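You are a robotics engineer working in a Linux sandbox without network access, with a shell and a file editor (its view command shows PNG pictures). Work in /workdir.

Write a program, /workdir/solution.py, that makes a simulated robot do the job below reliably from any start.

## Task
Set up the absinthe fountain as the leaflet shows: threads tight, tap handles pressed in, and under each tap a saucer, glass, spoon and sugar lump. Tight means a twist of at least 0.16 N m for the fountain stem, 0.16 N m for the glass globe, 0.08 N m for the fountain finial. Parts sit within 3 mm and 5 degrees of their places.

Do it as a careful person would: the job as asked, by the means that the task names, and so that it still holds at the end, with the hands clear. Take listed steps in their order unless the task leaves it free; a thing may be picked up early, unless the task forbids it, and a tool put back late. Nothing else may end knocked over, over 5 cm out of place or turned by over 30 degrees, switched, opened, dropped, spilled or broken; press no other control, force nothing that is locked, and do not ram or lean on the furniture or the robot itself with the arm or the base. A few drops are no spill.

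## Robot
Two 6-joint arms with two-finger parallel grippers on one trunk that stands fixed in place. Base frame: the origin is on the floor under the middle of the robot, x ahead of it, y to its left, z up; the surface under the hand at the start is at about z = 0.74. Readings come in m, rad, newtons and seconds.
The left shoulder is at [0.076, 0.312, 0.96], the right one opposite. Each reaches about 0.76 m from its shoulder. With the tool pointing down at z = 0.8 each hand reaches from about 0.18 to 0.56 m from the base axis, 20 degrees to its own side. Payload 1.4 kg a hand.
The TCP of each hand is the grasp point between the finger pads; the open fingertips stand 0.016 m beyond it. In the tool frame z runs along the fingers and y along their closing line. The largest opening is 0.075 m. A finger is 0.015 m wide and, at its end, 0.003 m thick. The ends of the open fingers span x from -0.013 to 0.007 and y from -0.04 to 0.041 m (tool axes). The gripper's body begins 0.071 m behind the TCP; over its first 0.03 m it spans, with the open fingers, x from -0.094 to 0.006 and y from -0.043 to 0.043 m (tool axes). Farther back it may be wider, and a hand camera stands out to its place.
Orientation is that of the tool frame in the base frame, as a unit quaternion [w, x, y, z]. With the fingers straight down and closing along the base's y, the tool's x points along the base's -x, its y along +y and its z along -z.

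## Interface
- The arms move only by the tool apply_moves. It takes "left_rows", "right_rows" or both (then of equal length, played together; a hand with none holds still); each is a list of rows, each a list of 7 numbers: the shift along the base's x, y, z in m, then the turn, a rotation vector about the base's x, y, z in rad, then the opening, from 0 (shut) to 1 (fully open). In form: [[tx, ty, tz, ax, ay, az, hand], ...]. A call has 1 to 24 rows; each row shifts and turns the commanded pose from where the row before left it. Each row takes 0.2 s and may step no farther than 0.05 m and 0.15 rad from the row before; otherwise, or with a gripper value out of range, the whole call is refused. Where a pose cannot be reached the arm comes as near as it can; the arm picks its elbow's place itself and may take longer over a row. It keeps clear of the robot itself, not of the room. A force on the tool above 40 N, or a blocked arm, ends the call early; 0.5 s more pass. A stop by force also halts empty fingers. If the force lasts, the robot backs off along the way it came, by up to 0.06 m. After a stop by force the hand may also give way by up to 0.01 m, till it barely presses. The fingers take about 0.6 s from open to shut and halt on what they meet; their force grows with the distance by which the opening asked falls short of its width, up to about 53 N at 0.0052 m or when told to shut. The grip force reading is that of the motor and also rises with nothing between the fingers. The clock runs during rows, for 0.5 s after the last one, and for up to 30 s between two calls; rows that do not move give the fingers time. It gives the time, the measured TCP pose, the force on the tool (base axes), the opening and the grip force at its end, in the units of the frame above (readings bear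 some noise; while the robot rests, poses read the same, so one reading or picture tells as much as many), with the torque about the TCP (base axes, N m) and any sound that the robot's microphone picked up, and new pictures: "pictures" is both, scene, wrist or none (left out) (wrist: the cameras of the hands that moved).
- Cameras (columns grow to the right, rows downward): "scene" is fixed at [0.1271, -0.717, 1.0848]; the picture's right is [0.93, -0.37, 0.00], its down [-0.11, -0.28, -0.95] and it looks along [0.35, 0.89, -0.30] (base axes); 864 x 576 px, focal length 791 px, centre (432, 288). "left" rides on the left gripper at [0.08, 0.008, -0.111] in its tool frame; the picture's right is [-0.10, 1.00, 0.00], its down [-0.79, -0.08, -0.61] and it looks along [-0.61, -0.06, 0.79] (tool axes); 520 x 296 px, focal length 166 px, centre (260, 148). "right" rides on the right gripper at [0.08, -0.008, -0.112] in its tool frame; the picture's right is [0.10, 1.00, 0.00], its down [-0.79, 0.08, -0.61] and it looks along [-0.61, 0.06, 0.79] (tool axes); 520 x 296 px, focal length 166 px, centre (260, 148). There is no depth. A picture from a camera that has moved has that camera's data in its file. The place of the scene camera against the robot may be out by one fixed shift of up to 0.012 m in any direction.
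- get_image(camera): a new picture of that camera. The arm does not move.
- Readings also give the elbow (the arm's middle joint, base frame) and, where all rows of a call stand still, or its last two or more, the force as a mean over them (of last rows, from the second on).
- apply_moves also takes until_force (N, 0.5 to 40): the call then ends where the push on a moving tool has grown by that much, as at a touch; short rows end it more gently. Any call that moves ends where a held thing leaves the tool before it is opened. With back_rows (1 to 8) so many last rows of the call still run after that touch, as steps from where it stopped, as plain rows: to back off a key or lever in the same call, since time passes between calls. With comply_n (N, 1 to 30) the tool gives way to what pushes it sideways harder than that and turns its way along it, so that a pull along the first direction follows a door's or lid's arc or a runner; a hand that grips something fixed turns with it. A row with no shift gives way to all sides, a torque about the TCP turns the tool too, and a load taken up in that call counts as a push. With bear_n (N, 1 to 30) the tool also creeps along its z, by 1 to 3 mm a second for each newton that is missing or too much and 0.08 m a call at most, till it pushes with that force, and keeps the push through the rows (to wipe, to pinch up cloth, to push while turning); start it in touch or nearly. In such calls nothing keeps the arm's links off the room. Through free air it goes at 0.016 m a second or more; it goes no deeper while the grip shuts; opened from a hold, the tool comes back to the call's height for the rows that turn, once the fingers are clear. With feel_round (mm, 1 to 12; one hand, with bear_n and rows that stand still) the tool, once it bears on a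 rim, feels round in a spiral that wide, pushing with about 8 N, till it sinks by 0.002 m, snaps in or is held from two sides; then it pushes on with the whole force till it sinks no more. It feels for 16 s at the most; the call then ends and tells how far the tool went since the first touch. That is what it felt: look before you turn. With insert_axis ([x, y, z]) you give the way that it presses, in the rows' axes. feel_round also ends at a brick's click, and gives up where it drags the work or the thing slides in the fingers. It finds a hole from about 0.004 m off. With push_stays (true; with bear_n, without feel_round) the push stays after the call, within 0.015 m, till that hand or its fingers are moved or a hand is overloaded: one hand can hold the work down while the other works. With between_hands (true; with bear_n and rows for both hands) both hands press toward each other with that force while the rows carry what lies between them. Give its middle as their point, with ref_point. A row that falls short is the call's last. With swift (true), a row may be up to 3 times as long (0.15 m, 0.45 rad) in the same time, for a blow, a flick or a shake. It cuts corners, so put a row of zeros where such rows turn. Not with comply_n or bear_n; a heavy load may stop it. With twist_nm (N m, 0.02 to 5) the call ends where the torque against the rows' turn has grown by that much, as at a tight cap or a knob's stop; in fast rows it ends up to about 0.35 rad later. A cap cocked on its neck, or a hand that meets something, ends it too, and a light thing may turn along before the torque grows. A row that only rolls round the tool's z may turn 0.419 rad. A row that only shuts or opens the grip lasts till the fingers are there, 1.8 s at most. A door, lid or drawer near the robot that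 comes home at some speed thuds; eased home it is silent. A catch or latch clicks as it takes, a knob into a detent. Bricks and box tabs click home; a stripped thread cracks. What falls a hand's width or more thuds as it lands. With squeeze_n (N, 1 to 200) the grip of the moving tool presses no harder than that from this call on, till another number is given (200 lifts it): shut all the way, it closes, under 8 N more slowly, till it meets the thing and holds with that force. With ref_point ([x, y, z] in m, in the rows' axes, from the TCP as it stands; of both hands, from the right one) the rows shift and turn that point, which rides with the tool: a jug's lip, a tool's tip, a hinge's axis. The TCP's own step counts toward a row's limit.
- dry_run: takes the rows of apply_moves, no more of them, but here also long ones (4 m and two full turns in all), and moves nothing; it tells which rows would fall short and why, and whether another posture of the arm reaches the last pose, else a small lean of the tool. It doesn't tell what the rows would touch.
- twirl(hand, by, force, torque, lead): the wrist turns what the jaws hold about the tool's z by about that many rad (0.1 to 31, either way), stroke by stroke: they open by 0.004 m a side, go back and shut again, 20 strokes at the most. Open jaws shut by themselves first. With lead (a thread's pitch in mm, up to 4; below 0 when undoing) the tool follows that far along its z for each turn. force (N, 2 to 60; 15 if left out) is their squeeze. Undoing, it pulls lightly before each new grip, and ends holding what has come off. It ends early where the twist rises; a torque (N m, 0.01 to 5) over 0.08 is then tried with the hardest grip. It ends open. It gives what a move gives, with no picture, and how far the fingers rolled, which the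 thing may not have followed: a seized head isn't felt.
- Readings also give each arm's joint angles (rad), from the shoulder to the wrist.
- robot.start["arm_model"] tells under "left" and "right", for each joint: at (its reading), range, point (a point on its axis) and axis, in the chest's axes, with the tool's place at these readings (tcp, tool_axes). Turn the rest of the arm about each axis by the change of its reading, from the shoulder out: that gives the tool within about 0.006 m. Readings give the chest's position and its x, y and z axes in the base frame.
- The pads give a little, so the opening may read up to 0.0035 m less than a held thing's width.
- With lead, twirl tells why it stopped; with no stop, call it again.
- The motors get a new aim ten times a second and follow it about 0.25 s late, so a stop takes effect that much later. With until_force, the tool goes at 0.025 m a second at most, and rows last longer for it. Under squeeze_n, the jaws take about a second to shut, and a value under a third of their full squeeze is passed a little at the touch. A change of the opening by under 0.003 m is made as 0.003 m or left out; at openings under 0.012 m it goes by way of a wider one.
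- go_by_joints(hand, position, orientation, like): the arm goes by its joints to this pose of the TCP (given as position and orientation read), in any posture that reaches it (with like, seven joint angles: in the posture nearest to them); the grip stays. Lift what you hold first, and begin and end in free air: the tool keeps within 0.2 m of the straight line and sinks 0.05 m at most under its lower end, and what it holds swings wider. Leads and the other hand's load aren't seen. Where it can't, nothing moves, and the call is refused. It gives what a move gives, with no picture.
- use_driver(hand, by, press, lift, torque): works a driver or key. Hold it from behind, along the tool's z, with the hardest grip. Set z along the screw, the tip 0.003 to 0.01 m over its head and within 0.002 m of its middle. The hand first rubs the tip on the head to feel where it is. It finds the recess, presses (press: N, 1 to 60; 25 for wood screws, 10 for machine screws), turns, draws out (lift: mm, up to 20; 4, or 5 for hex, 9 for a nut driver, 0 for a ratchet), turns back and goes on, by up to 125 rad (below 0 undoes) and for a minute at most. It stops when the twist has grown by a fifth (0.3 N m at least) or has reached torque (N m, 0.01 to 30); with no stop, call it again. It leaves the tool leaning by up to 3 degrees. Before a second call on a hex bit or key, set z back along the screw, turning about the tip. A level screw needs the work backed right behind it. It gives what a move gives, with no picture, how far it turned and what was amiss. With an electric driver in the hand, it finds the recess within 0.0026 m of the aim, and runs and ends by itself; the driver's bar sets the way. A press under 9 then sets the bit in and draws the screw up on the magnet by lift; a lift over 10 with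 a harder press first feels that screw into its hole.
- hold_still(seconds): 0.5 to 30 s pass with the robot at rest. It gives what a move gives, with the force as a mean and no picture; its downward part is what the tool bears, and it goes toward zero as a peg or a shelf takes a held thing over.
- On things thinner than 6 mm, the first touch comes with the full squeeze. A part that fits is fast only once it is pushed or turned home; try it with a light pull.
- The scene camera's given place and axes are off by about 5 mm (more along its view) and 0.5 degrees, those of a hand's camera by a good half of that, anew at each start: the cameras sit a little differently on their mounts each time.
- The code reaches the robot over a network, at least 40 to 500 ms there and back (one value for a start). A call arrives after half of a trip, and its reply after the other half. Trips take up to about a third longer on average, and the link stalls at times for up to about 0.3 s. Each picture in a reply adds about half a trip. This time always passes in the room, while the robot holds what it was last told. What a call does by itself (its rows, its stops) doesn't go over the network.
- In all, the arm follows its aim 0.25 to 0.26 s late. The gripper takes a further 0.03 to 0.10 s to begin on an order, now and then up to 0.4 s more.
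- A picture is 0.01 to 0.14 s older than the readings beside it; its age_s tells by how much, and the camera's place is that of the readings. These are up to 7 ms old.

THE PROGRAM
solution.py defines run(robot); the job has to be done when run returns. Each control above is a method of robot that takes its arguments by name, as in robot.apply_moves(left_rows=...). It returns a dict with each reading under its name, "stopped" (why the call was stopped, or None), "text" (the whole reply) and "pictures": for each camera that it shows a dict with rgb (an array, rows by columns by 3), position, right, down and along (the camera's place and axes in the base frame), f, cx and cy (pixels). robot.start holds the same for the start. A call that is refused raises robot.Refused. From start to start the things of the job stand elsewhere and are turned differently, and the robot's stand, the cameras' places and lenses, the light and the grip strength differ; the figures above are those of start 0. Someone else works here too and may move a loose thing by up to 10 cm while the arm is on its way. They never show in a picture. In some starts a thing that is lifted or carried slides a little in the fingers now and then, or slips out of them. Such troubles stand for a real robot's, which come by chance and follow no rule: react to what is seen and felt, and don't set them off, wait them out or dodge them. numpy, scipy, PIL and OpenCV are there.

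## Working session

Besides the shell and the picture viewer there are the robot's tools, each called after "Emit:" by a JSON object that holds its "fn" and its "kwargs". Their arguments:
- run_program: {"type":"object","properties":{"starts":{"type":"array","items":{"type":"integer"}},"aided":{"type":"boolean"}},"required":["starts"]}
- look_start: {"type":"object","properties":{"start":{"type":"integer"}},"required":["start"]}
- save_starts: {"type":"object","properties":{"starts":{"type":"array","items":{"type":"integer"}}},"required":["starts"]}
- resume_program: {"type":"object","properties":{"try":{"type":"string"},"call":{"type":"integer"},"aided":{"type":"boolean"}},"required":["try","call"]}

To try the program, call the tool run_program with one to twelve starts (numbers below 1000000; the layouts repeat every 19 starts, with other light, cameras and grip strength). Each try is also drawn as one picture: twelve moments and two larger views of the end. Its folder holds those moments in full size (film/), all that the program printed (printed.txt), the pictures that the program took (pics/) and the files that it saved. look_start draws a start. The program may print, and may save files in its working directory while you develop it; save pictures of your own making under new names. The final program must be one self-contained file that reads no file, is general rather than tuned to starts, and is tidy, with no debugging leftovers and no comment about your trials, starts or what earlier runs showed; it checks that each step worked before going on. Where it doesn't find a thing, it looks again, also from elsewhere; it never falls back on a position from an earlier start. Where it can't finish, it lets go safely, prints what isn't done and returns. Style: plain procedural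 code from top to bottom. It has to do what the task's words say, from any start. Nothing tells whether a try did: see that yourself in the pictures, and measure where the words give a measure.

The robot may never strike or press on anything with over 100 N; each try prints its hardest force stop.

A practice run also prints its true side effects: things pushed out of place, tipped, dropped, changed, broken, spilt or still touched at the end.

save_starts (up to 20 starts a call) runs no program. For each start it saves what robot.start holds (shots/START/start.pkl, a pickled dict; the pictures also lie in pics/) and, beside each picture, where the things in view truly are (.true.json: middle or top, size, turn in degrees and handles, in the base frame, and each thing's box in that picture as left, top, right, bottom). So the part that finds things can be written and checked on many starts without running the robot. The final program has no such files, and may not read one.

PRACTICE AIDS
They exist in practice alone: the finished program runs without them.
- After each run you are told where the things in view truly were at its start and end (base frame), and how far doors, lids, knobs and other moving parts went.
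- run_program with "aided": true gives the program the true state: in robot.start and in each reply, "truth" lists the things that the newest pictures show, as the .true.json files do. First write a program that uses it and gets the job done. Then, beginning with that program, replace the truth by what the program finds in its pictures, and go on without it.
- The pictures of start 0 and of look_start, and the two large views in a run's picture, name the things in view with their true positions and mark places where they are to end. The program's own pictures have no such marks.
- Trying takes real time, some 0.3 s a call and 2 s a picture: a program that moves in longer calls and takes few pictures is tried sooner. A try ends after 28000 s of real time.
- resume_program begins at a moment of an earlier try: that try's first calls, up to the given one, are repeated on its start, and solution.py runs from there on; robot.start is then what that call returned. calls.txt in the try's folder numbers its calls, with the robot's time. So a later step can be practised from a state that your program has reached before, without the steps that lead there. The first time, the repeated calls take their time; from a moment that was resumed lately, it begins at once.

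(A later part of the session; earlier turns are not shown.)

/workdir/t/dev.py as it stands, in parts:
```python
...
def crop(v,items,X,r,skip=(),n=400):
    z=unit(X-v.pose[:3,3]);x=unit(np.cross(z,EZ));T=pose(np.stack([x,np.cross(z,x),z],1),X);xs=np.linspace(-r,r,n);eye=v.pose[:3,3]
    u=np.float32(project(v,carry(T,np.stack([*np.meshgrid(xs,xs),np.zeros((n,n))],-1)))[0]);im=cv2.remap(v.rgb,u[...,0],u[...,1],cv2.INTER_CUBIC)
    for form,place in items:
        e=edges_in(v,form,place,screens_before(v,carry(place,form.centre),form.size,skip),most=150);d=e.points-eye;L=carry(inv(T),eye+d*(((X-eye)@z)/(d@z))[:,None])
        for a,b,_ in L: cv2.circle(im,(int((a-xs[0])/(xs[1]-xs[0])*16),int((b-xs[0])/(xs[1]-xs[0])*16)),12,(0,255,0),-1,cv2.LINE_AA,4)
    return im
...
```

View /workdir/runs/054_start102/film.png

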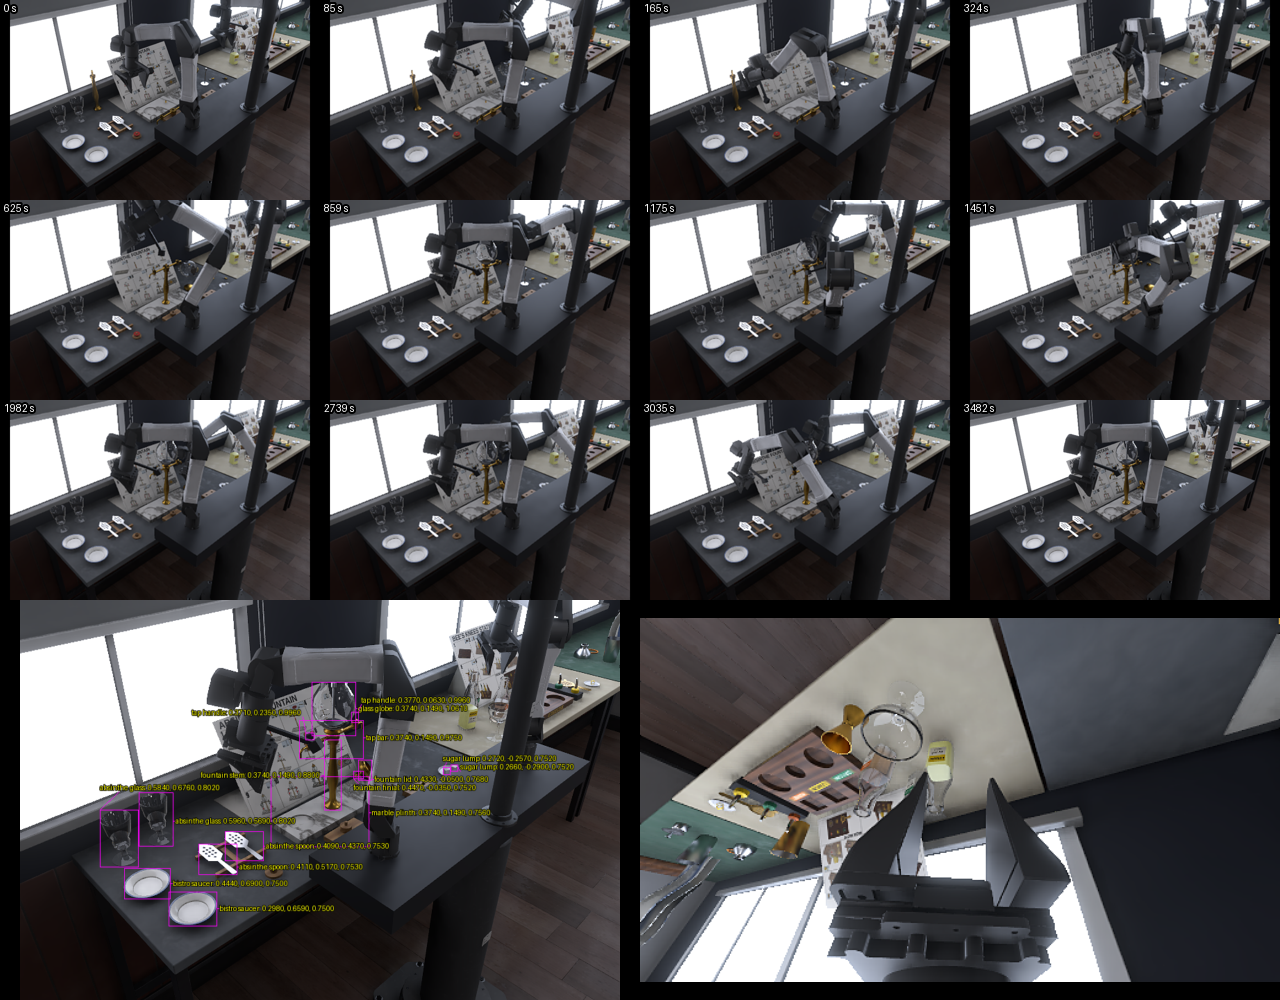

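```bash
cd /workdir; python - <<'E'
from PIL import Image
ims=[Image.open(f'runs/054_start{s}/film.png').crop((20,600,620,1000)) for s in range(103,112)]
W=Image.new('RGB',(1800,1200))
for i,m in enumerate(ims): W.paste(m,((i%3)*600,(i//3)*400))
W.save('/tmp/ends054.png')
E
for s in 103 104 105 106 107 108 109 110 111; do echo "== $s"; cat runs/054_start$s/printed.txt | tail -n 14; done
```

```text
== 103
Trying the stem again: the stem lies otherwise than was thought.
Trying the stem again: the glass 1 has been moved.
Trying the stem again: the stem moved in the fingers.
Trying the finial again: the finial moved in the fingers.
To be put right: the sugar 1 sits off its place.
Trying the sugar 1 again: the sugar 1 sits off its place.
Trying the sugar 1 again: the sugar 1 moved in the fingers.
The fountain is set up.
== 104
Trying the stem again: the stem moved in the fingers.
Trying the globe again: the globe slipped out of the fingers.
Trying the guard again: the guard sits off its place.
Trying the finial again: the finial is not where it was.
Trying the glass 1 again: a pose is out of the left arm's reach.
The fountain is set up.
== 105
Trying the handle 1 again: the handle 1 sits off its place.
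Trying the handle 1 again: the handle 1 was not between the fingers.
Trying the handle 1 again: the handle 1 sits off its place.
Trying the handle 1 again: the handle 1 was not between the fingers.
Trying the handle 1 again: the handle 1 sits off its place.
Trying the lid again: the lid did not go in.
Trying the glass 2 again: the glass 2 sits off its place.
Trying the sugar 1 again: the sugar 1 is not where it was.
Trying the sugar 2 again: the sugar 2 is not where it was.
To be put right: the glass 1 sits off its place.
Trying the glass 1 again: the glass 1 sits off its place.
Trying the glass 1 again: the glass 1 sits off its place.
To be put right: the sugar 1 sits off its place.
The fountain is set up.
== 106
Trying the globe again: the globe moved in the fingers.
Trying the globe again: the globe moved in the fingers.
Trying the globe again: the globe moved in the fingers.
Trying the globe again: the globe moved in the fingers.
Trying the globe again: the globe is not where it was.
Trying the globe again: the globe moved in the fingers.
Trying the globe again: the guard has been moved.
Trying the globe again: the globe is not where it was.
Trying the globe again: the globe lies otherwise than was thought.
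Trying the glass 1 again: the glass 1 sits off its place.
Trying the glass 2 again: the glass 2 sits off its place.
Trying the spoon 2 again: the spoon 2 sits off its place.
The fountain is set up.
== 107
Trying the spoon 2 again: the spoon 2 sits off its place.
Trying the sugar 1 again: the sugar 1 sits off its place.
Trying the sugar 2 again: the sugar 2 sits off its place.
The fountain is set up.
== 108
Trying the stem again: a pose is out of the left arm's reach.
Trying the stem again: the stem is not where it was.
Trying the washer again: the saucer 1 has been moved.
Trying the washer again: the glass 1 has been moved.
Trying the handle 2 again: the handle 2 sits off its place.
Trying the sugar 2 again: the sugar 2 sits off its place.
To be put right: the handle 1 sits off its place.
The fountain is set up.
== 109
Trying the stem again: the saucer 1 has been moved.
Trying the stem again: the stem is not where it was.
Trying the globe again: the globe was not between the fingers.
Trying the handle 2 again: the handle 2 was not between the fingers.
Trying the handle 2 again: the handle 2 sits off its place.
Trying the handle 2 again: the handle 2 sits off its place.
Trying the handle 2 again: the handle 2 sits off its place.
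Trying the finial again: the left arm was held up: fell short.
Trying the saucer 1 again: the saucer 1 lies otherwise than was thought.
Trying the sugar 1 again: the sugar 1 sits off its place.
Trying the sugar 1 again: the sugar 1 sits off its place.
The fountain is set up.
== 110
Trying the stem again: the stem did not go in.
Trying the finial again: the finial did not go in.
Trying the glass 2 again: the glass 2 sits off its place.
Trying the sugar 2 again: the sugar 2 sits off its place.
Trying the sugar 2 again: the sugar 2 moved in the fingers.
The fountain is set up.
== 111
Trying the handle 2 again: the handle 2 sits off its place.
Trying the handle 2 again: the handle 2 sits off its place.
Trying the guard again: the guard did not go in.
Trying the finial again: a pose is out of the right arm's reach.
Trying the glass 1 again: the glass 1 sits off its place.
To be put right: the spoon 1 sits off its place.
Trying the sugar 1 again: the sugar 1 moved in the fingers.
To be put right: the sugar 1 sits off its place.
The fountain is set up.
```

View /tmp/ends054.png

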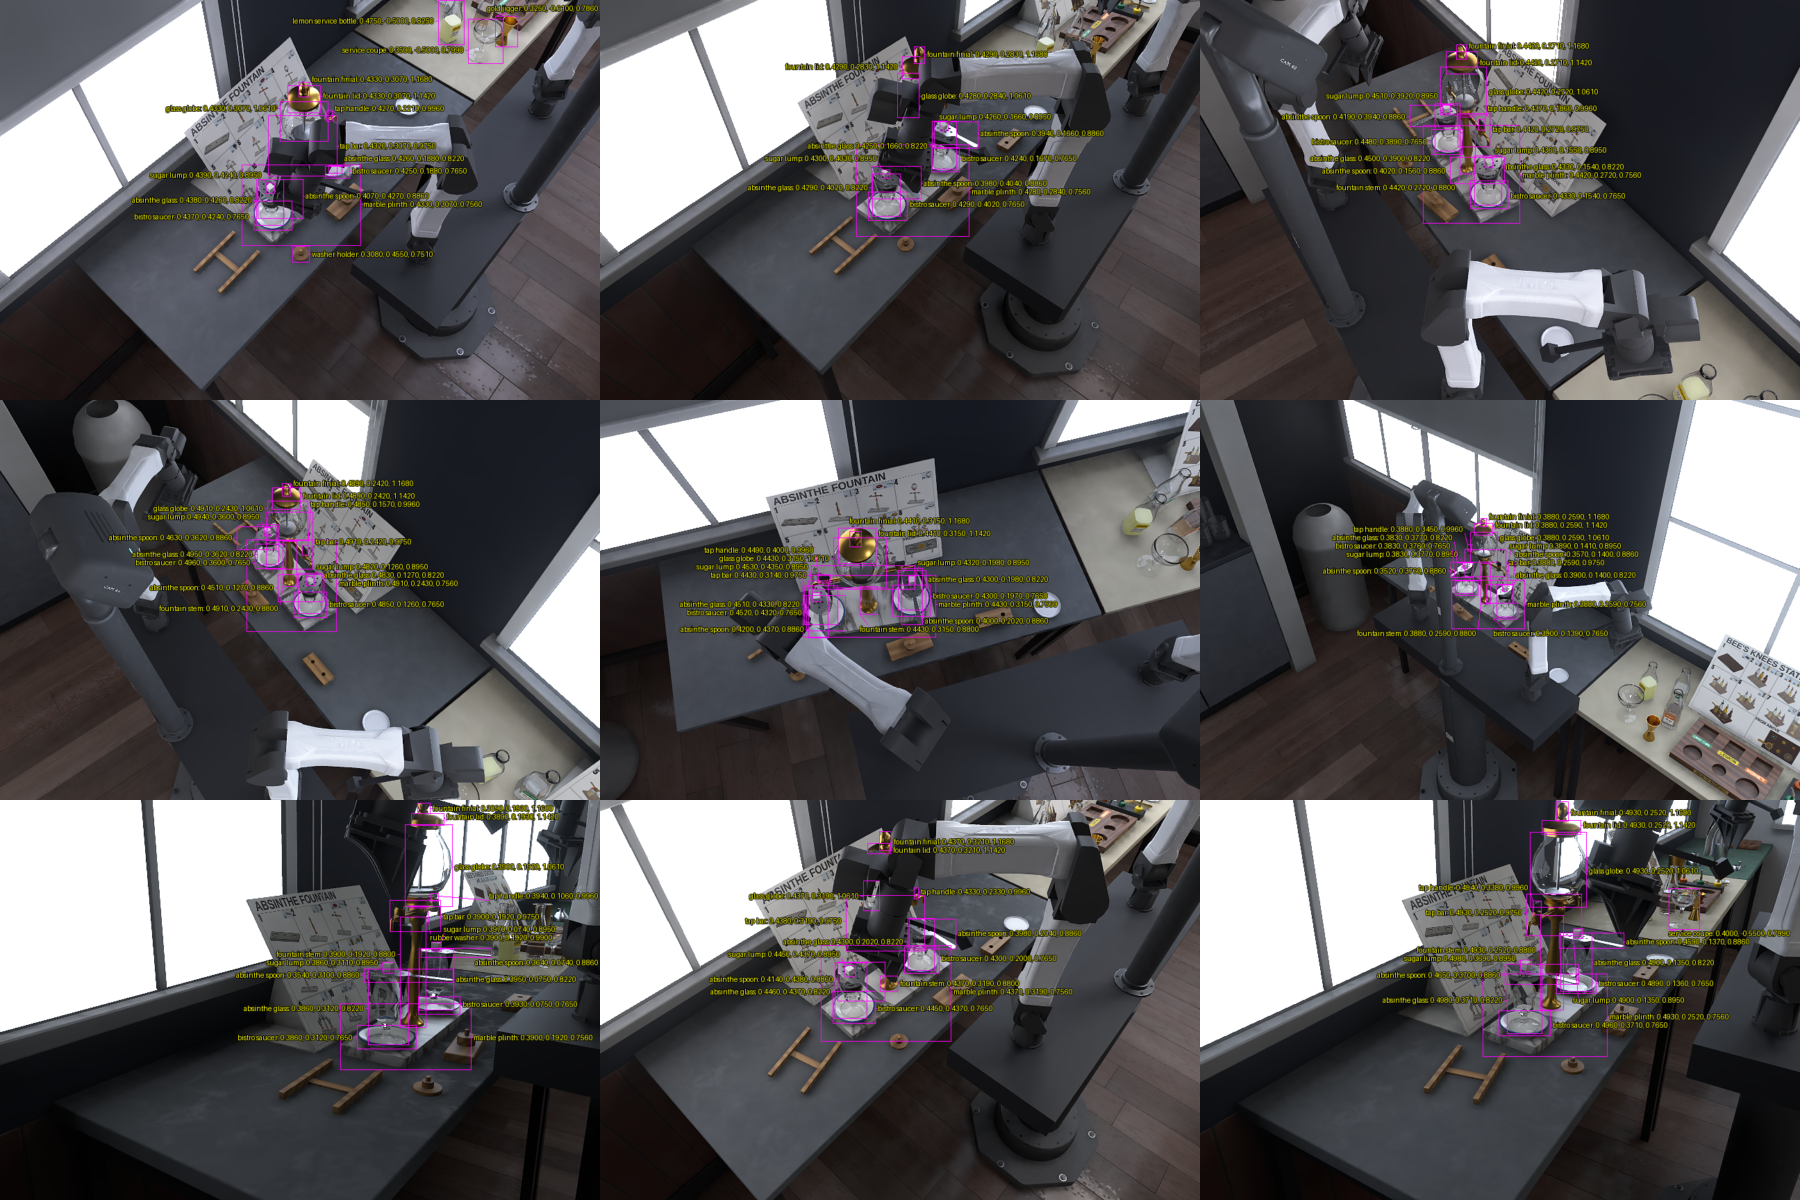

